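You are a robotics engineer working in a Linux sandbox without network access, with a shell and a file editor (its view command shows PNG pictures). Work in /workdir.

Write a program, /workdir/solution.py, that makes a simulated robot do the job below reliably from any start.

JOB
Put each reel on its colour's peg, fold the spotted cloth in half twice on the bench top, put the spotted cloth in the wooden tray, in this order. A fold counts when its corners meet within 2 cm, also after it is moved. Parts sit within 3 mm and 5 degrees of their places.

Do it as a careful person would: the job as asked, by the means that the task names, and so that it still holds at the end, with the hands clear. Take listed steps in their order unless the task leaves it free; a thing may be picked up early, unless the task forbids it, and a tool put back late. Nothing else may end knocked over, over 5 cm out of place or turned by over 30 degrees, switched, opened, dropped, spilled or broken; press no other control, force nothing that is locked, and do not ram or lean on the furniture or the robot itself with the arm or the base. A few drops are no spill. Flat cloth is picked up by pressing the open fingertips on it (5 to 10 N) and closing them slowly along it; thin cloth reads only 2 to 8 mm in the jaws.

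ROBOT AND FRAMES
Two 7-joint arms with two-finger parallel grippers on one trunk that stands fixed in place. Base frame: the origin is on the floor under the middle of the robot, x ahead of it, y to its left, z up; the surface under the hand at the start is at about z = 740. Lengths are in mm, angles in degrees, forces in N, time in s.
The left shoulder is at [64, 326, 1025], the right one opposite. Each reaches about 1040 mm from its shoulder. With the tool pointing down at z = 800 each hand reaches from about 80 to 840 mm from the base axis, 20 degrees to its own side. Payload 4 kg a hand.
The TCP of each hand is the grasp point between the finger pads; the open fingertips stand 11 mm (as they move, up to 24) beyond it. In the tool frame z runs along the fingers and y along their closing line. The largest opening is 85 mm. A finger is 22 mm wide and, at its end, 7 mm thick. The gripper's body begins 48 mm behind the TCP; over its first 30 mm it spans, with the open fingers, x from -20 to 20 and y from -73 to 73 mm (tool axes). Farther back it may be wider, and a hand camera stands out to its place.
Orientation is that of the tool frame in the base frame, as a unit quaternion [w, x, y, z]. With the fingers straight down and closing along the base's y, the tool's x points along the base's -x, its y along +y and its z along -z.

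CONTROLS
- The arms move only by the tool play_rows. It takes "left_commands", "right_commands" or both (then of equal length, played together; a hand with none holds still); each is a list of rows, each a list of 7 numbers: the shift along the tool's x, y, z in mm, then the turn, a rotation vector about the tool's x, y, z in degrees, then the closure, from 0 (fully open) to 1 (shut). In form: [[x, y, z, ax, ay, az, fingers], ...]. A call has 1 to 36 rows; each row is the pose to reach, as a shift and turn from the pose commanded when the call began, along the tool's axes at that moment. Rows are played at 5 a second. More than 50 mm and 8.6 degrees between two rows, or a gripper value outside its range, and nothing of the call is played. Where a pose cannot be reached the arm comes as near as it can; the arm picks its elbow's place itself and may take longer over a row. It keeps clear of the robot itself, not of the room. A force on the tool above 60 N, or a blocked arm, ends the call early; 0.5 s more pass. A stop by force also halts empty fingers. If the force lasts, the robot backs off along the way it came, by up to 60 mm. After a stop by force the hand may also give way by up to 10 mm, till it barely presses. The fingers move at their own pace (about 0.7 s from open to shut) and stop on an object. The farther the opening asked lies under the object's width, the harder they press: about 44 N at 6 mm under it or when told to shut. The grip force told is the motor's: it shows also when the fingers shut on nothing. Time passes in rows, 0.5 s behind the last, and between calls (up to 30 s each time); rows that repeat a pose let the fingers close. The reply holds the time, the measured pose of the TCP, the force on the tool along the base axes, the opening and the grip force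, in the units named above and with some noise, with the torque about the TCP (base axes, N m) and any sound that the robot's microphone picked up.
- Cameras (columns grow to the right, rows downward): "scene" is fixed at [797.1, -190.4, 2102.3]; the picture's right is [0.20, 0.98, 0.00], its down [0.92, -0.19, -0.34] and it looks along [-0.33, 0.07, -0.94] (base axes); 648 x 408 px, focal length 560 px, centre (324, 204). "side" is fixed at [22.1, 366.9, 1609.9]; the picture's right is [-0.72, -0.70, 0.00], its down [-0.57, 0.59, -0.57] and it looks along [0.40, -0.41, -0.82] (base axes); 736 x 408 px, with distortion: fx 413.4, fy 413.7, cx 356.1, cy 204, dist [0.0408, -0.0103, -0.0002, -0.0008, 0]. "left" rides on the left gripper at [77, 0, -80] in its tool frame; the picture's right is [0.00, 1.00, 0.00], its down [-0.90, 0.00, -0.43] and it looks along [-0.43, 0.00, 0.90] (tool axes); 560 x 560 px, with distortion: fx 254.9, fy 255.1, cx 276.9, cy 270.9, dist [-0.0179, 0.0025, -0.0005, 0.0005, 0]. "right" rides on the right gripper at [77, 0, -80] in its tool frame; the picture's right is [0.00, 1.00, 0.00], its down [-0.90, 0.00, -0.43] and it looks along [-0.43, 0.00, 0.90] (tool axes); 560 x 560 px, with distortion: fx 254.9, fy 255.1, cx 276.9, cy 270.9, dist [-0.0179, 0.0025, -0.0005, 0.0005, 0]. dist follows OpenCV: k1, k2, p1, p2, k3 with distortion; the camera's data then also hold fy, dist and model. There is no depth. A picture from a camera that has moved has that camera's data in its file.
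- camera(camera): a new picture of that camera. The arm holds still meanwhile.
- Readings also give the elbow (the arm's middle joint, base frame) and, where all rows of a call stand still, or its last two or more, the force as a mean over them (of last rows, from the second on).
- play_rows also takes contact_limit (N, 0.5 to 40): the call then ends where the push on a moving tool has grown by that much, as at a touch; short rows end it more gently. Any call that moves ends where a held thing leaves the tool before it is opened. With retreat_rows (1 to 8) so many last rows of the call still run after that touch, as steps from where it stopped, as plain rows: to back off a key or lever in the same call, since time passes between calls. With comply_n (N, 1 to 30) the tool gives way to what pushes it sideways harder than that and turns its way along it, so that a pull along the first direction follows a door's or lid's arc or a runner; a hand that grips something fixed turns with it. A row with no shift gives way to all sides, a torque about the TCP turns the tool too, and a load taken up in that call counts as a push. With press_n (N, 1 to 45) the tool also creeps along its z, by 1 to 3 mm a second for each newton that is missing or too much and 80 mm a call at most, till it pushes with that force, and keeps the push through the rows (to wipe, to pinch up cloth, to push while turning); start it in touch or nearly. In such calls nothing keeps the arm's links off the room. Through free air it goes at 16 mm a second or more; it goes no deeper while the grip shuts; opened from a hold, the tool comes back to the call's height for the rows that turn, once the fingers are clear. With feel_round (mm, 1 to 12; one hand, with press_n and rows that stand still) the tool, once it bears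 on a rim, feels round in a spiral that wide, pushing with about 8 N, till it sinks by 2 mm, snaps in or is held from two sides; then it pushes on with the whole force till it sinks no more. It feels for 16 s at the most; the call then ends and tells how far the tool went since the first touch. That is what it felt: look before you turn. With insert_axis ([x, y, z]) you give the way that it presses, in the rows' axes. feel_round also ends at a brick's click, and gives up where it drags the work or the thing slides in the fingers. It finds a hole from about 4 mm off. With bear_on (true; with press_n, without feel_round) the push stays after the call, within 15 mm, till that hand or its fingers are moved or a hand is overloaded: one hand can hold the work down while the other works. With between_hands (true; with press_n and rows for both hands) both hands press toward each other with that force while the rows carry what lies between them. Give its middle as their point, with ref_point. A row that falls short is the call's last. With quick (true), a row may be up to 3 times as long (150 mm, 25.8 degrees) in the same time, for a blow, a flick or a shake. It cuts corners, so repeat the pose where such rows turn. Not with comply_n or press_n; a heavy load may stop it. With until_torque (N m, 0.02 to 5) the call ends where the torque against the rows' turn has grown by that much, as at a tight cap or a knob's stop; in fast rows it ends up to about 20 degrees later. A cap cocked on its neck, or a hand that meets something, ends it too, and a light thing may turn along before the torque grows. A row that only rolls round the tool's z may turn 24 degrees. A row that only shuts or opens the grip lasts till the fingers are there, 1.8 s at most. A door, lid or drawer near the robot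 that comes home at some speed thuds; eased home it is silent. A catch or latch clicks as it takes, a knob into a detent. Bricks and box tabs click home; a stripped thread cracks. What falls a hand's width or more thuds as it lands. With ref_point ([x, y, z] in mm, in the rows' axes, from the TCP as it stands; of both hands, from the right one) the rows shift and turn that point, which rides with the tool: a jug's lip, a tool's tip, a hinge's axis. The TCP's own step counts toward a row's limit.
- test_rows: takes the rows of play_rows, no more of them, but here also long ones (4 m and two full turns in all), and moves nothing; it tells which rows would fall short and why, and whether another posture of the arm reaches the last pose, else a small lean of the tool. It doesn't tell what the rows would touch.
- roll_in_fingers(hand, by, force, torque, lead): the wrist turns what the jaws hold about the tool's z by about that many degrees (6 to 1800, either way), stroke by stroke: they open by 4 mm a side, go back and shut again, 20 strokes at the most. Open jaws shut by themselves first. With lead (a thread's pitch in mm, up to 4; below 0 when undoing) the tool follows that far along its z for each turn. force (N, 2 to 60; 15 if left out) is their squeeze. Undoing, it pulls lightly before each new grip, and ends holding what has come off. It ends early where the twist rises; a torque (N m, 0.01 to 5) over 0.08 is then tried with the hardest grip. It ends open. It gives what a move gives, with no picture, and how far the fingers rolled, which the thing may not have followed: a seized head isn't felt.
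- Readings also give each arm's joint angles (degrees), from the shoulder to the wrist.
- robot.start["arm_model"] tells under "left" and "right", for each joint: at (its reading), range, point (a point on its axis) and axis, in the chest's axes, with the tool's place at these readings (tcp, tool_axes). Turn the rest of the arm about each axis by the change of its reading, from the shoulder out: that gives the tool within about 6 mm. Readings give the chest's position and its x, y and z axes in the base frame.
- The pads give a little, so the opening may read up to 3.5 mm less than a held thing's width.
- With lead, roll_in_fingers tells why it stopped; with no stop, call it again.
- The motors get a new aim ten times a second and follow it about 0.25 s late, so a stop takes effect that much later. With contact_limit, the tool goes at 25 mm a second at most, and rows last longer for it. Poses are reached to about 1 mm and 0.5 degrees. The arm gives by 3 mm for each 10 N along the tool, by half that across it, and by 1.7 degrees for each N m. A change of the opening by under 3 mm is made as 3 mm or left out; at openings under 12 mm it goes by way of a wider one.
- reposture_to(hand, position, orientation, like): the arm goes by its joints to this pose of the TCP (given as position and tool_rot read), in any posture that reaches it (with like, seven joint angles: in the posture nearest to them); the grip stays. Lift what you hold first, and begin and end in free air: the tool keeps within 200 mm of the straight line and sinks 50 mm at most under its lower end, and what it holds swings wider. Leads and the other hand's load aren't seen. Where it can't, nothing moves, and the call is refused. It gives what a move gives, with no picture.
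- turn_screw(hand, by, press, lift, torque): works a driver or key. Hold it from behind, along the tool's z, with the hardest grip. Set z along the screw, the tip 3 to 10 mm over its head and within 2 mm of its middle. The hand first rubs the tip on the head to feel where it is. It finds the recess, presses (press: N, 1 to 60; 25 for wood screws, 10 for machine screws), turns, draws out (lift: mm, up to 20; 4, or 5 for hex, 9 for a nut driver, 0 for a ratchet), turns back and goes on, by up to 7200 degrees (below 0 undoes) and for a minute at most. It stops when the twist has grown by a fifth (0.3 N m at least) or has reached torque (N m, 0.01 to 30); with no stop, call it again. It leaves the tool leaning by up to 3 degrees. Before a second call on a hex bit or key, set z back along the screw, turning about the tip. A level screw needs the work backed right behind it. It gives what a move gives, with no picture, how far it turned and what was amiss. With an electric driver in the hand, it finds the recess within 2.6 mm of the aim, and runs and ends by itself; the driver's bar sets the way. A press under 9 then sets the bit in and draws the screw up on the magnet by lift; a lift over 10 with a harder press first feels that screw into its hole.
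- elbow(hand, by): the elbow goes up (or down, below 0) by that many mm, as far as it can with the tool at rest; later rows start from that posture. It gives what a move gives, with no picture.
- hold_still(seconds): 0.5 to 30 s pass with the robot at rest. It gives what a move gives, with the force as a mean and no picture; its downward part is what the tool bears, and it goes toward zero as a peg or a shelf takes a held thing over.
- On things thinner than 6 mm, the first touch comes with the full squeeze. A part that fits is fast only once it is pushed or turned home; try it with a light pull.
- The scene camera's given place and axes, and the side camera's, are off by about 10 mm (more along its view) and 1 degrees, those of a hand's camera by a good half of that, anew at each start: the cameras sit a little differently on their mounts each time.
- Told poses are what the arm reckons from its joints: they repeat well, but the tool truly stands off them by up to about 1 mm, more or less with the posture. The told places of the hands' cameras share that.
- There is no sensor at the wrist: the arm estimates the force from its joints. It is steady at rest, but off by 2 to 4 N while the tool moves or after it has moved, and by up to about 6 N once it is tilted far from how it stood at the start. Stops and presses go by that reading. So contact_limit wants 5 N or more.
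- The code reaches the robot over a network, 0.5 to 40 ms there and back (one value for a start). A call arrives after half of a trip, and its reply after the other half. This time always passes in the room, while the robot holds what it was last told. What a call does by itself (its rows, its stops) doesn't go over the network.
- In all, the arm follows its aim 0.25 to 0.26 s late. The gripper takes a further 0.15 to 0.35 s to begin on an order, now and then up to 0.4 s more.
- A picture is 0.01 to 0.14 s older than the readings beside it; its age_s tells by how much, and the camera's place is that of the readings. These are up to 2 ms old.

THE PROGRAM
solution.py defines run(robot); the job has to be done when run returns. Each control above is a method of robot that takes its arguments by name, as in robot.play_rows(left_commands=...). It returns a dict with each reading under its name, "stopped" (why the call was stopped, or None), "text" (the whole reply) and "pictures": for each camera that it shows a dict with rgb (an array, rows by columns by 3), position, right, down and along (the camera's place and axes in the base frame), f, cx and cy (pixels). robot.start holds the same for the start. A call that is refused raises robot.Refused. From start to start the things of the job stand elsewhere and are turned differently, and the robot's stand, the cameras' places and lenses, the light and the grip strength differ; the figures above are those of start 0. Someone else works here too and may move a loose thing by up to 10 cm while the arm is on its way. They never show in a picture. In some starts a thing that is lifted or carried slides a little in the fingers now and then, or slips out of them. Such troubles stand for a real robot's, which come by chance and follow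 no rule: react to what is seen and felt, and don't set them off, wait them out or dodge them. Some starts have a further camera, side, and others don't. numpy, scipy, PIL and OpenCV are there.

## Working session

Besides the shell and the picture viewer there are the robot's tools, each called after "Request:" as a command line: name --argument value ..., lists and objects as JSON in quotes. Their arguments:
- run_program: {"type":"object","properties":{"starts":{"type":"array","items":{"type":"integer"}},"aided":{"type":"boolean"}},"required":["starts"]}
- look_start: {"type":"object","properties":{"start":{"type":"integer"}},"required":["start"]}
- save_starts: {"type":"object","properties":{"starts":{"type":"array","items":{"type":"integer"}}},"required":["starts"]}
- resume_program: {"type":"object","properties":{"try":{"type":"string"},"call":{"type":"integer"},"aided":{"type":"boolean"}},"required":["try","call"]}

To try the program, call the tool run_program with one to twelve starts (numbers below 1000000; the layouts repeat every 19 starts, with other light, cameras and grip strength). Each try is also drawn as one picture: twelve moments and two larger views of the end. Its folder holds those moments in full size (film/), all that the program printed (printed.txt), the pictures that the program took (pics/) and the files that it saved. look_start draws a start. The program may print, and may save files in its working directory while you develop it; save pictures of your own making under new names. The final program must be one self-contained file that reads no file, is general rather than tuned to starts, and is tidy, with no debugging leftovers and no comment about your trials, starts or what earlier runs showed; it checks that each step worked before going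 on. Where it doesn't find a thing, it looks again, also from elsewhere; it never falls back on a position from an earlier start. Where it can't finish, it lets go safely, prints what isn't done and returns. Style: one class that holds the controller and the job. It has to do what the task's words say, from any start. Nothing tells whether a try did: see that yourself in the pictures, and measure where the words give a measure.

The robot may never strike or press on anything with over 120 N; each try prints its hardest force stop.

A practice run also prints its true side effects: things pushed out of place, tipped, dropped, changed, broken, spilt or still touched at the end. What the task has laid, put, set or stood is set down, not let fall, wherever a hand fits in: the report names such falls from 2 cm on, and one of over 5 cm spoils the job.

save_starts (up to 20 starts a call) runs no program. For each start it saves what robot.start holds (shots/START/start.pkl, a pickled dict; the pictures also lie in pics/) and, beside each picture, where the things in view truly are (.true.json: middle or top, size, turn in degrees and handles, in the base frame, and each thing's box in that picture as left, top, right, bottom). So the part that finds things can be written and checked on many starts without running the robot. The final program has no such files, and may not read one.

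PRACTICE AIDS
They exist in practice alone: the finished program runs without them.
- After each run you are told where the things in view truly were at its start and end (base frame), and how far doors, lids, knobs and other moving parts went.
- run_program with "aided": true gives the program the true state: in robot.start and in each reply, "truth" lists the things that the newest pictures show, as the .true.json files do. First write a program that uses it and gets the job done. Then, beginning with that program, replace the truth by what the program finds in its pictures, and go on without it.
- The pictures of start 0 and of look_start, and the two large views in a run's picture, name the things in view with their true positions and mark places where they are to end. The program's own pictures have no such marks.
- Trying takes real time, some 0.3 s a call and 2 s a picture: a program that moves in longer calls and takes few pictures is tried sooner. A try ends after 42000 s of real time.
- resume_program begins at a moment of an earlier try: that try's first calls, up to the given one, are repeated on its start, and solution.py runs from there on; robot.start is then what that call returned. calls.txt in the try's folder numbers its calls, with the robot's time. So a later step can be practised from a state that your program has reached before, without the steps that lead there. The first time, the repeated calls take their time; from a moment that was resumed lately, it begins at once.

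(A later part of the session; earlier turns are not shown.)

```bash
cd /workdir && ls && wc -l src/*.py dev/*.py && cat mk.sh && cat src/a_head.py src/a_tools.py
```

```text
__pycache__
dev
exp
mk.sh
pics
runs
shots
solution.py
src
start0
view
    94 src/a_head.py
   192 src/a_tools.py
   107 src/b_motion.py
   174 src/c_sight.py
   125 src/d_parts.py
    40 src/e_survey.py
   266 src/f_reels.py
   172 src/g_cloth.py
   107 dev/base.py
    20 dev/dbg.py
    12 dev/ds.py
    26 dev/e1.py
    22 dev/e10.py
    33 dev/e11.py
    12 dev/e12.py
    25 dev/e2.py
    26 dev/e3.py
    15 dev/e4.py
    24 dev/e5.py
    24 dev/e6.py
    20 dev/e7.py
    18 dev/e8.py
    36 dev/e9.py
     2 dev/keys.py
    26 dev/kin.py
    12 dev/last.py
    15 dev/mont.py
    11 dev/multi.py
    23 dev/off.py
    17 dev/ov.py
    14 dev/ov2.py
    12 dev/own.py
    16 dev/own2.py
     6 dev/reach.py
    10 dev/sheet.py
    12 dev/side.py
    13 dev/t1.py
    16 dev/t2.py
    21 dev/t3.py
     8 dev/t4.py
    18 dev/top.py
    94 dev/x_cloth.py
    32 dev/x_data.py
    35 dev/x_fold.py
    18 dev/x_reels.py
    12 dev/x_stand.py
    23 dev/x_t.py
     8 dev/zoom.py
  2064 total
#!/bin/bash
# usage: mk.sh experiment [extra python]
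cd /workdir; cat src/*.py dev/dbg.py dev/$1.py > solution.py; echo "$2" >> solution.py; python3 -m py_compile solution.py
"""Put the reels on their pegs, fold the spotted cloth twice and lay it in the tray."""
from collections import namedtuple
from itertools import combinations, product

import cv2
import numpy as np
from scipy import ndimage
from scipy.optimize import least_squares
from scipy.sparse.csgraph import connected_components
from scipy.spatial import cKDTree
from scipy.spatial.transform import Rotation

X, Y, Z = np.eye(3)
HANDS = ("left", "right")
SIDE = {"left": 1, "right": -1}
FULL_OPENING = 85.0
FINGER_REACH = ([0, 20, 30, 40, 50, 60, 70, 85], [24, 23.6, 23, 22.1, 20.7, 18.9, 16.4, 11])
FINGER_WIDTH = 22.0
WRIST_BEHIND_TCP = 310.0
CAMERA_IN_TOOL = np.array([77.0, 0.0, -80.0])
EASY_POSTURE = [-10, 25, -35, 85, 15, 75, 140]
BENCH_Z = 740.0
CLOTH_Z = BENCH_Z + 1.5
LAYER_Z = (CLOTH_Z, CLOTH_Z + 2.5, CLOTH_Z + 7.0)
COLOURS = ("red", "yellow", "blue", "green", "black")
DARK = len(COLOURS)
REEL_RADIUS, REEL_LENGTH = 14.5, 40.0
PEG_PITCH, PEG_LENGTH = 49.2, 30.0
# Shifts along the tool's x and y, as complex numbers, by which a reel feels for its peg.
PEG_SEARCH = [0] + [radius * np.exp(1j * np.radians(angle + turn)) for radius, turn in ((1.9, 0), (3.3, 30), (3.8, 0))
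                    for angle in (0, 180, 60, 240, 300, 120)]
DISC_Z = BENCH_Z + 23.3
BOARD_Z = BENCH_Z + 9.0
TRAY_SIZE, TRAY_Z = (255.0, 225.0), BENCH_Z + 25.0
CARRY_Z = BENCH_Z + 112.0
# Yaw, pitch, height and offset from the cloth's middle of the views that calibrate a hand's camera.
CLOTH_VIEWS = ((30, -7, 400, 0, 0), (80, -28, 300, 20, -80), (100, -7, 200, -100, 120),
               (140, 10, 290, 0, 0), (190, -7, 200, 100, 120), (240, -7, 320, -90, -90))

# The fingertips' way, level and in height, that lays a hanging cloth down folded: first fold, second fold.
FIRST_LAY = ((0, 15, 160, 200, 320), (181, 174, 154, 134, 6))
SECOND_LAY = ((0, 15, 160, 200, 300), (155, 142, 122, 100, 8))
FIRST_BIAS, SECOND_BIAS, SECOND_TWIST = 5.0, 1.0, 0.0
FIRST_INSET, SECOND_INSET = 18.0, 3.0
FIRST_OPENING, SECOND_OPENING = 38.0, 40.0
SECOND_TILT = 35.0

Part = namedtuple("Part", "place turn score fit")
Cloth = namedtuple("Cloth", "spots outline corners")


def attitude(yaw=0.0, pitch=0.0, roll=0.0):
    """Tool axes. All zero: fingers down, closing along y; pitch leans the fingers away from the camera."""
    turn = Rotation.from_euler("ZYX", [yaw, -pitch, roll], degrees=True)
    return turn.as_matrix() @ np.diag([-1.0, 1.0, -1.0])


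def heading(degrees):
    return np.array([np.cos(np.radians(degrees)), np.sin(np.radians(degrees)), 0.0])


def bearing(vector):
    return np.degrees(np.arctan2(vector[1], vector[0]))


def unit(vector):
    return vector / np.linalg.norm(vector, axis=-1, keepdims=True)


def wrap(angle, period=360.0):
    return (angle + period / 2) % period - period / 2


def pose(point, yaw=0.0, pitch=0.0, roll=0.0, opening=FULL_OPENING):
    """A hand's pose: TCP, attitude and opening in one vector, so that poses can be interpolated."""
    return np.array([*point, yaw, pitch, roll, opening], float)


def tip_pose(point, yaw=0.0, pitch=0.0, roll=0.0, opening=FULL_OPENING):
    """The pose that puts the middle between the fingertips at a point."""
    along = attitude(yaw, pitch, roll)[:, 2]
    return pose(point - along * np.interp(opening, *FINGER_REACH), yaw, pitch, roll, opening)


def corner_pose(point, yaw, pitch, opening=0.0):
    """The pose that puts the lowest edge of the leaning fingertips at a point."""
    edge = attitude(yaw, pitch)[:, 0] * FINGER_WIDTH / 2 * np.clip(pitch / 12, -1, 1)
    return tip_pose(point - edge, yaw, pitch, opening=opening)


def moved(start, shift=(0, 0, 0), opening=None):
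    return np.array([*(start[:3] + shift), *start[3:6], start[6] if opening is None else opening])




def flat(vector):
    return np.array([vector[0], vector[1], 0.0])


def at_height(point, z):
    return np.array([point[0], point[1], z])


def across(vector):
    """The level direction a quarter turn to the left of a vector."""
    return heading(bearing(vector) + 90)


def mirrored(points, origin, direction):
    normal = across(direction)
    return points - 2 * np.outer((points - origin) @ normal, normal)


def meeting_point(origins, directions):
    """The point nearest to some lines, and its distance from each."""
    normals = np.eye(3) - directions[:, :, None] * directions[:, None, :]
    point = np.linalg.lstsq(normals.sum(0), np.einsum("nij,nj->i", normals, origins), rcond=None)[0]
    return point, np.linalg.norm(np.einsum("nij,nj->ni", normals, point - origins), axis=1)


def fitted_line(points):
    middle = points.mean(0)
    return middle, np.linalg.svd(points - middle, full_matrices=False)[2][0]


def blurred(image, sigma):
    return cv2.GaussianBlur(image.astype(np.float32), (0, 0), sigma)


def blueness(rgb):
    """Blue over red: the light's strength drops out, and pale cloth stands out from pale wood."""
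    light = np.log(blurred(rgb, 1.2).clip(0) + 3)
    return light[..., 2] - light[..., 0]


def local_level(values, mask, sigma):
    """The mean of the masked values around each pixel."""
    small = [cv2.resize(a.astype(np.float32), None, fx=0.125, fy=0.125, interpolation=cv2.INTER_AREA)
             for a in (values * mask, mask)]
    total, weight = (blurred(a, sigma / 8) + 1e-3 * a.mean() for a in small)
    return cv2.resize(total / np.maximum(weight, 1e-9), values.shape[::-1])


def match_spots(known, seen, least=8):
    """Lay known spots (x, y, signed radius) on seen ones.

    Gives the turn and the shift as complex numbers and the paired indices, or None.
    """
    if min(len(known), len(seen)) < least:
        return None
    a, b = (s[:, 0] + 1j * s[:, 1] for s in (known, seen))
    alike = np.abs(known[:, 2, None] - seen[:, 2]) < 0.8 + 0.15 * np.abs(seen[:, 2])
    guesses = []
    for m, n in combinations(np.argsort(-np.abs(seen[:, 2]))[:9], 2):
        first, second = np.meshgrid(a[alike[:, m]], a[alike[:, n]])
        fits = np.abs(np.abs(second - first) / abs(b[n] - b[m]) - 1) < 0.15
        turns = (b[n] - b[m]) / (second - first)[fits]
        guesses.extend(zip(turns, b[m] - turns * first[fits]))
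    if not guesses:
        return None
    turns, shifts = np.array(guesses).T
    places = (b - shifts[:, None]) / turns[:, None]
    gaps, nearest = cKDTree(known[:, :2]).query(np.stack([places.real, places.imag], axis=-1))
    turn, shift = guesses[np.argmax(np.sum(alike[nearest, np.arange(len(b))] * np.exp(-(gaps / 4) ** 2), axis=1))]
    for limit in (6, 5, 4, 4):
        gaps = np.where(alike, np.abs((turn * a + shift)[:, None] - b), np.inf)
        i = np.flatnonzero(gaps.min(1) < limit)
        j = gaps.argmin(1)[i]
        if len(i) < least:
            return None
        turn = np.vdot(a[i] - a[i].mean(), b[j] - b[j].mean()) / np.sum(np.abs(a[i] - a[i].mean()) ** 2)
        shift = b[j].mean() - turn * a[i].mean()
    turn /= abs(turn)
    return turn, b[j].mean() - turn * a[i].mean(), i, j


def carried(points, turn, shift):
    """Points of the bench's plane, turned and shifted."""
    places = turn * (points[..., 0] + 1j * points[..., 1]) + shift
    return np.stack([places.real, places.imag, points[..., 2]], axis=-1)


def whole_corners(corners):
    """The corners as a parallelogram. One that is hidden or curled up is put where the others say it is."""
    signs = np.array([[1], [-1], [1], [-1]])
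    if np.linalg.norm(np.sum(signs * corners, axis=0)) < 6:
        return corners - signs * np.mean(signs * corners, axis=0)
    choices = []
    for k in range(4):
        a, b, c = (corners[(k + n) % 4] for n in (1, 2, 3))
        if abs(unit(a - b) @ unit(c - b)) < 0.08:
            choices.append((np.linalg.norm(np.cross(a - b, c - b)), np.roll([a + c - b, a, b, c], k, axis=0)))
    return max(choices, key=lambda choice: choice[0])[1] if choices else None


def above(values, limit, width=0.16):
    return np.clip(0.5 + (values - limit) / width, 0, 1)


def colour_maps(rgb, valid):
    """How much each pixel looks like each of the COLOURS, and how dark it is, measured against the wood."""
    light = rgb.sum(2)
    wood = np.median(rgb[valid & (light > np.percentile(light[valid], 60))], axis=0)
    level = np.log((blurred(rgb, 0.7) + 4) / (wood + 4))
    warm, cool, bright = level[..., 0] - level[..., 1], level[..., 2] - level[..., 1], level.max(2)
    coloured = [above(warm, 0.52, 0.25) * above(cool, -0.55),
                above(0.65 * bright - cool, 0.38, 0.25) * above(warm, -0.06) * above(-warm, -0.5),
                above(cool, 0.44, 0.2) * above(warm, -0.55),
                above(-warm, 0.13) * above(-cool, 0.26)]
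    black = np.maximum(above(-bright, 1.1, 0.4), above(-bright, 0.5) * above(cool - warm, 0.2, 0.12))
    black *= above(cool, -0.3) * (1 - np.max(coloured, axis=0))
    return np.dstack([*coloured, black, above(-bright, 0.7, 0.8)]).astype(np.float32)


def ring(radius, z, count, normal, area, channel, gain, cost):
    """Samples of a surface: point, normal (None: outward), area, map, and the score gain * map - cost."""
    around = np.array([heading(a) for a in (np.arange(count) + 0.37 * (z + radius)) * 360 / count])
    normals = around if normal is None else np.tile(normal, (count, 1))
    return np.c_[around * radius + z * Z, normals, np.tile([area / count, channel, gain, cost], (count, 1))]


def reel_shape(colour):
    channel = COLOURS.index(colour)
    band = 2 * np.pi * REEL_RADIUS * 3.4
    parts = [ring(REEL_RADIUS - 0.8, z, 22, None, band, channel, 2, 1) for z in np.linspace(-15.3, 15.3, 10)]
    for end in (-1, 1):
        z = end * REEL_LENGTH / 2
        parts += [ring(1.5, z, 4, end * Z, 150, DARK, 1, 0), ring(2.6, z, 10, end * Z, 350, DARK, 1, 0),
                  ring(5.5, z, 14, end * Z, 500, DARK, -1, 0),
                  ring(13, z, 16, end * Z, 300, channel, -1, 0)]
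    return np.concatenate(parts)


def peg_shape(colour):
    """A peg on its coloured disc, from the disc's middle."""
    channel = COLOURS.index(colour)
    parts = [ring(r, 0, 20, Z, area, channel, gain, 0)
             for r, area, gain in ((11, 150, 1), (16.5, 400, 1), (20, 400, -1), (24, 150, -1))]
    for radius, top, gain in ((2.0, PEG_LENGTH - 1, 1), (6.5, PEG_LENGTH + 3, -1)):
        parts += [ring(radius, z, 8, None, 150, channel, gain, 0) for z in np.linspace(top - 18, top, 6)]
    return np.concatenate(parts)


def stand_shape(colours=COLOURS):
    along = np.eye(10)[0] * PEG_PITCH
    return np.concatenate([peg_shape(colour) + (COLOURS.index(colour) - 2) * along for colour in colours])


def standing_on(axis):
    """The least turn that brings z onto an axis."""
    return Rotation.align_vectors([axis], [Z])[0]


def hand_surface(opening):
    """Points on the outside of the gripper, in the tool's frame."""
    inner, tip = opening / 2, np.interp(opening, *FINGER_REACH)
    boxes = [((-11, 11), (inner + 1, inner + 8), (tip - 20, tip)), ((-11, 11), (inner + 2, inner + 15), (tip - 40, tip - 22)),
             ((-20, 20), (inner + 4, inner + 30), (-48, tip - 42)), ((-20, 20), (0, 73), (-78, -48)),
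             ((-60, -35), (0, 38), (-125, -80)), ((65, 100), (0, 38), (-110, -75)), ((-45, 45), (0, 45), (-260, -125))]
    points = np.array([p for box in boxes for p in product(*(np.linspace(*span, 4) for span in box))])
    return np.r_[points, points * [1, -1, 1]]


def best_crease(first, second):
    """The line whose mirror lays some points best on their partners: a point on it and its direction."""
    middle = np.mean([first, second], axis=(0, 1))
    a, b = ((points - middle) @ [1, 1j, 0] for points in (first, second))
    return middle, heading(np.angle(np.sum(a * b), deg=True) / 2)


def edge_point(outline, origin, direction):
    """Where a line from a point inside the cloth leaves its outline; NaN if that part was not seen."""
    along = (outline - origin) @ direction
    close = (np.abs((outline - origin) @ across(direction)) < 14) & (along > 0)
    return origin + direction * (np.median(along[close]) if close.sum() > 5 else np.nan)


def tray_shape():
    """The tray's rim, dark inside and pale outside, from the middle of its top."""
    parts = []
    for inset, gain in ((30, 1), (12, 1), (3, 2), (-4, -2), (-14, -2)):
        x, y = np.array(TRAY_SIZE) / 2 - inset
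        points = [(a * x, b * y, 0) for t in np.linspace(-0.9, 0.9, 8) for a, b in ((t, 1), (t, -1), (1, t), (-1, t))]
        parts.append(np.c_[points, np.tile([*Z, 100, DARK, gain, 0], (len(points), 1))])
    return np.concatenate(parts)
```

```bash
cd /workdir && cat src/b_motion.py src/g_cloth.py
```

```text
class Job:
    """Controller and job."""

    class Trouble(Exception):
        """A step could not be done."""

    def __init__(self, robot):
        self.robot = robot
        self.state = robot.start
        chest = np.array(robot.start["chest position"])
        axes = np.array(robot.start["chest axes"])
        self.shoulder = {h: chest + np.array(robot.start["arm_model"][h]["point"][1]) @ axes for h in HANDS}
        self.aim = {h: pose(self.state[h + "_position"]) for h in HANDS}
        self.mount = {h: np.zeros(6) for h in HANDS}

    # ------------------------------------------------------------------ moving

    def measured(self, hand):
        w, x, y, z = self.state[hand + "_tool_rot"]
        return np.array(self.state[hand + "_position"]), Rotation.from_quat([x, y, z, w]).as_matrix()

    def here(self, hand):
        """The measured pose, with the yaw on the same turn as the last aim and the opening last asked."""
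        point, axes = self.measured(hand)
        yaw, pitch, roll = Rotation.from_matrix(axes @ attitude()).as_euler("ZYX", degrees=True)
        last = self.aim[hand]
        return pose(point, last[3] + wrap(yaw - last[3]), -pitch, roll, last[6])

    def width(self, hand):
        return self.state[hand + "_width"]

    def shortfall(self, hand):
        """How far, in mm or degrees, the hand is from its last aim."""
        return np.abs(self.here(hand) - self.aim[hand]).max()

    def rows(self, hand, poses):
        point, axes = self.measured(hand)
        return [[*map(float, (p[:3] - point) @ axes),
                 *map(float, Rotation.from_matrix(axes.T @ attitude(*p[3:6])).as_rotvec(degrees=True)),
                 float(np.clip(1 - p[6] / FULL_OPENING, 0, 1))] for p in poses]

    def sample(self, paths, step, turn, least):
        """Cut the hands' waypoints into rows that keep in step with each other."""
        knots = np.stack([[self.here(h), *np.atleast_2d(path)] for h, path in paths.items()], axis=1)
        rows = []
        for a, b in zip(knots, knots[1:]):
            count = max(np.linalg.norm((b - a)[:, :3], axis=1).max() / step,
                        np.linalg.norm((b - a)[:, 3:6], axis=1).max() / turn, least)
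            rows.extend(np.linspace(a, b, int(np.ceil(count)) + 1)[1:])
        return np.array(rows)

    def play(self, paths, step=40.0, turn=7.0, least=1, settle=0, **options):
        """Follow waypoints. Gives the reason of an early end, or None."""
        rows = self.sample(paths, step, turn, least)
        rows = np.concatenate([rows, rows[-1:].repeat(settle, axis=0)])
        while len(rows):
            turned = np.abs(rows[:, :, 3] - [self.here(h)[3] for h in paths]).max(axis=1)
            count = min(36, np.argmax(turned > 160) or len(rows))
            batch, rows = rows[:count], rows[count:]
            commands = {h + "_commands": self.rows(h, batch[:, i]) for i, h in enumerate(paths)}
            self.state = self.robot.play_rows(**commands, **options)
            for i, hand in enumerate(paths):
                self.aim[hand] = batch[-1, i]
            if self.state["stopped"]:
                return self.state["stopped"]
            if "out of reach" in self.state["text"] and max(map(self.shortfall, paths)) > 4:
                return "out of reach"
        return None

    def go(self, paths, **options):
        """Follow waypoints through free space; raise if the hands don't get there."""
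        stop = self.play(paths, **options)
        for _ in range(2):
            if stop and "left the tool" in stop:
                stop = self.play({h: np.atleast_2d(p)[-1] for h, p in paths.items()}, **options)
        if stop:
            raise self.Trouble(f"a move ended early ({stop})")

    def can_reach(self, paths):
        rows = self.sample(paths, 150.0, 45.0, 1)
        if len(rows) > 36:
            rows = rows[np.linspace(0, len(rows) - 1, 36).round().astype(int)]
        reply = self.robot.test_rows(**{h + "_commands": self.rows(h, rows[:, i]) for i, h in enumerate(paths)})
        return "fall short" not in reply["text"]

    def stretch(self, hand, target):
        """The vector from the shoulder to the wrist at a pose."""
        return target[:3] - attitude(*target[3:6])[:, 2] * WRIST_BEHIND_TCP - self.shoulder[hand]

    def within_reach(self, hand, target):
        """The pose, shifted level so that the arm is neither stretched nor cramped."""
        arm = self.stretch(hand, target)
        level = np.linalg.norm(arm[:2])
        limit = np.sqrt(max(690.0 ** 2 - arm[2] ** 2, 0))
        return moved(target, np.append(arm[:2], 0) * (np.clip(level, 290, limit) / level - 1))

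    def reposture(self, hand, target):
        x, y, z, w = map(float, Rotation.from_matrix(attitude(*target[3:6])).as_quat())
        self.state = self.robot.reposture_to(hand=hand, position=[float(v) for v in target[:3]],
                                             orientation=[w, x, y, z], like=EASY_POSTURE)
        self.aim[hand] = moved(target, opening=self.aim[hand][6])

    def viewpoint(self, hand, point, height, yaw=0.0, pitch=-7.0):
        """A reachable pose from which the camera, at about that height, has a point of the bench well in view."""
        camera = at_height(point, BENCH_Z + height) - heading(yaw) * height * np.tan(np.radians(pitch + 7))
        return self.within_reach(hand, pose(camera - attitude(yaw, pitch) @ CAMERA_IN_TOOL, yaw, pitch))


    # ------------------------------------------------------------------ the cloth

    def views_over(self, point, height=330, yaws=(-20, -110)):
        if abs(self.here("right")[3] - yaws[0]) > abs(self.here("right")[3] - yaws[-1]):
            yaws = yaws[::-1]
        self.rise("right")
        return [self.look_from("right", self.viewpoint("right", point, height, yaw)) for yaw in yaws]

    def board_edge(self):
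        """The y of the reel board's edge on the cloth's side."""
        return self.stand.place[1] - 45

    def locate_tray(self):
        for offset in ((0, -600), (100, -500), (-60, -720), (250, -650)):
            middle = self.stand.place + [*offset, 0]
            self.tray = self.find_tray(self.views_over(middle, 400), middle)
            if self.tray:
                return
        raise self.Trouble("the tray is nowhere to be seen")

    def top_layer(self, known, views, z):
        """The spots in view, and the known cloth laid so that its own spots cover them."""
        seen = max((self.find_spots(view, self.cloth_middle, 330, z) for view in views), key=len)
        match = match_spots(known.spots, seen)
        if not match:
            raise self.Trouble("the cloth's spots are not recognised")
        return seen[match[3]], Cloth(*(carried(points, *match[:2]) for points in known))

    def leaning(self, hand, point, yaw):
        """The pose with the shut fingertips at a point, leaning toward the shoulder as far as the reach asks."""
        poses = [tip_pose(point, yaw, 0, -SIDE[hand] * roll, 0) for roll in range(0, 41, 2)]
        return next((p for p in poses if np.linalg.norm(self.stretch(hand, p)) < 700), poses[-1])

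    def touch_down(self, grips):
        self.go({hand: moved(grip, Z * 4) for hand, grip in grips.items()}, step=6)
        self.play({hand: self.here(hand) for hand in grips}, least=6, press_n=7)

    def pinch(self, spots, grips, z):
        """Pinch the cloth up at poses that go with these spots. Gives the poses, corrected by a close look."""
        self.go({hand: [pose(at_height(grip, CARRY_Z + 40), *grip[3:6]), moved(grip, Z * 60, FULL_OPENING)]
                 for hand, grip in grips.items()}, settle=2)
        grips = dict(grips)
        for hand, grip in grips.items():
            match = match_spots(spots, self.find_spots(self.snap(hand), grip, 150, z), least=6)
            place = carried(grip[:3], *match[:2]) if match else np.inf
            self.note("close", hand, place - grip[:3], match)
            if np.linalg.norm(place - grip[:3]) > 15:
                raise self.Trouble("the cloth is not where it was")
            grips[hand] = pose(place, *grip[3:])
        self.go({hand: moved(grip, Z * 22) for hand, grip in grips.items()}, settle=1)
        self.touch_down(grips)
        self.play({hand: moved(self.here(hand), opening=0) for hand in grips}, least=5, press_n=7)
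        for _ in range(3):
            self.go({hand: moved(self.here(hand), Z * 2, 0) for hand in grips}, settle=3)
            if min(self.state[hand + "_grip_force"] for hand in grips) > 9:
                break
        self.check_hold(grips)
        return grips

    def check_hold(self, hands):
        self.note("hold", [self.width(hand) for hand in hands])
        if min(map(self.width, hands)) < 1.2:
            raise self.Trouble("the cloth is not in the fingers")

    def let_go(self, hands, opening, shift):
        """Open a little and draw the fingers out of the crease."""
        self.go({hand: moved(self.aim[hand], opening=opening) for hand in hands}, settle=1)
        self.go({hand: moved(self.aim[hand], shift) for hand in hands}, step=11)
        self.go({hand: moved(self.aim[hand], Z * 80) for hand in hands})

    def fold_once(self):
        """Lift the cloth by the ends of its middle line, and lay it down with the left half on top."""
        _, cloth = self.top_layer(self.cloth, self.views_over(self.cloth_middle), CLOTH_Z)
        middle, ahead = best_crease(cloth.corners[[0, 3]], cloth.corners[[1, 2]])
        middle = at_height(middle - FIRST_BIAS * across(ahead), BENCH_Z)
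        ends = [edge_point(cloth.outline, middle, way) - FIRST_INSET * way for way in (-ahead, ahead)]
        grips = {hand: tip_pose(end, bearing(ahead), opening=FIRST_OPENING) for hand, end in zip(HANDS, ends)}
        grips = self.pinch(cloth.spots, grips, CLOTH_Z)
        near, far = (at_height(grips[hand], BENCH_Z) for hand in HANDS)
        middle, half, yaw = (near + far) / 2, np.linalg.norm(far - near) / 2, bearing(far - near)
        start = np.array([max(self.stand.place[0] - 25, 420), self.board_edge() - 25, BENCH_Z])

        def follow(way, **options):
            self.go({hand: [self.leaning(hand, point - SIDE[hand] * half * heading(yaw), yaw) for point, yaw in way]
                     for hand in HANDS}, **options)
            self.check_hold(HANDS)

        top = FIRST_LAY[1][0]
        follow([(middle + Z * z, yaw) for z in (40, top)], step=18)
        follow([(middle + (start - middle) * t + Z * (top + 12 * min(1, 3 * t)), yaw * (1 - t))
                for t in np.linspace(0.2, 1, 5)], step=25, settle=3)
        follow([(start - Y * d + Z * np.interp(d, *FIRST_LAY), 0) for d in np.linspace(0, FIRST_LAY[0][-1], 22)], step=30)
        self.let_go(HANDS, 16, Z * 32 - Y * 15)
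        self.cloth_middle = start - Y * (FIRST_LAY[0][-1] - 80)

    def crease_of(self, outline, origin, way):
        """The line that touches the folded cloth's edge from outside, in about a direction from its middle."""
        points = outline[unit(outline - origin) @ way > 0.3] - origin
        if len(points) < 60:
            raise self.Trouble("the cloth's crease is not to be seen")
        normals = np.array([heading(bearing(way) + angle) for angle in np.arange(-12, 12, 0.2)])
        depths = np.percentile(points @ normals.T, 95, axis=0)
        return origin + normals[depths.argmin()] * depths.min(), across(normals[depths.argmin()])

    def measure_fold(self, before, count):
        """The cloth after a fold, from what it was before. The corners that lie below are found by mirroring."""
        self.park("left")
        z = LAYER_Z[count]
        views = self.views_over(self.cloth_middle, 260)
        spots, top = self.top_layer(before, views, z)
        outline = np.concatenate([self.outline(view, spots, z) for view in views])
        self.cloth_middle = at_height(spots.mean(0), z)
        corners = top.corners.copy()
        ahead = unit(corners[3] - corners[0])
        below, way = ([1, 2], -across(ahead)) if count == 1 else ([0, 1], -ahead)
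        self.crease = self.crease_of(outline, self.cloth_middle, way)
        corners[below] = mirrored(corners[below], *self.crease)
        self.note("folds", count, corners, top)
        return Cloth(spots, outline, corners)

    def fold_again(self):
        """Lift the strip by the middles of its long edges, and lay it down with the far half on top."""
        strip = self.strip = self.measure_fold(self.cloth, 1)
        middle, left = best_crease(strip.corners[[0, 1]], strip.corners[[3, 2]])
        left = heading(bearing(left * np.sign(left[1])) + SECOND_TWIST)
        middle = at_height(middle - 90 * left - SECOND_BIAS * across(left), BENCH_Z)
        yaw = bearing(left)
        ends = {"left": edge_point(strip.outline, middle, left) - SECOND_INSET * left,
                "right": edge_point(strip.outline, middle, -left) + 4 * left}
        self.note("ends", strip, middle, left)
        grips = {"left": corner_pose(ends["left"], yaw, -SECOND_TILT, SECOND_OPENING),
                 "right": corner_pose(ends["right"], yaw - 180, -12, SECOND_OPENING)}
        taken = self.pinch(strip.spots, grips, LAYER_Z[1])
        ends = {hand: ends[hand] + taken[hand][:3] - grips[hand][:3] for hand in HANDS}
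        middle, half = (ends["left"] + ends["right"]) / 2, np.linalg.norm(ends["left"] - ends["right"]) / 2
        x = max(np.clip(self.tray.place[0] - 80, 330, max(385, self.tray.place[0] - 110)), self.stand.place[0] - 160)
        start = np.array([x + SECOND_LAY[0][-1], self.board_edge() - 40 - half, BENCH_Z])

        def follow(way, **options):
            self.go({"left": [corner_pose(point + half * heading(yaw), yaw, -SECOND_TILT) for point, yaw in way],
                     "right": [corner_pose(point - half * heading(yaw), yaw - 180, -12) for point, yaw in way]}, **options)
            self.check_hold(HANDS)

        top = SECOND_LAY[1][0]
        follow([(middle + Z * top, bearing(ends["left"] - ends["right"]))], step=15, settle=3)
        follow([(start + Z * (top + 3), 90)], step=25, settle=3)
        follow([(start - X * d + Z * np.interp(d, *SECOND_LAY), 90) for d in np.linspace(15, SECOND_LAY[0][-1], 20)], step=30)
        self.let_go(HANDS, 22, Z * 37 - X * 25)
        self.cloth_middle = start - X * (SECOND_LAY[0][-1] - 65)

    def lay_in_tray(self):
        """Take the packet by its last crease and trail it, crease first, over the rim into the tray."""
        self.park("left")
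        self.locate_tray()
        packet = self.measure_fold(self.strip, 2)
        crease, along = self.crease
        along = along * np.sign(along[1])
        sides = [edge_point(packet.outline, crease - 40 * across(along), way) for way in (along, -along)]
        point = at_height(crease + along * ((np.mean(sides, axis=0) - crease) @ along) - 16 * across(along), BENCH_Z)
        yaw = bearing(along) - 180
        self.pinch(packet.spots, {"right": tip_pose(point, yaw, opening=48)}, LAYER_Z[2])
        goal_yaw = bearing(self.tray.turn.apply(X))
        goal, back = at_height(self.tray.place, BENCH_Z) - 72 * heading(goal_yaw + 90), heading(goal_yaw + 90)
        middle, entry = point + 60 * heading(yaw + 90), goal + 290 * back
        turns = [(middle + (entry - middle) * t, yaw + (goal_yaw - yaw) * t) for t in np.linspace(0, 1, 5)]
        way = [tip_pose(place - 60 * heading(yaw + 90) + Z * 25, yaw, opening=0) for place, yaw in turns]
        way += [tip_pose(goal + d * back + Z * z, goal_yaw, opening=0) for d, z in ((215, 38), (95, 38), (0, 10))]
        self.go({"right": way}, step=15, turn=5)
        self.check_hold(["right"])
        self.let_go(["right"], 24, Z * 35 - 12 * back)
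        self.cloth_middle = self.tray.place
```

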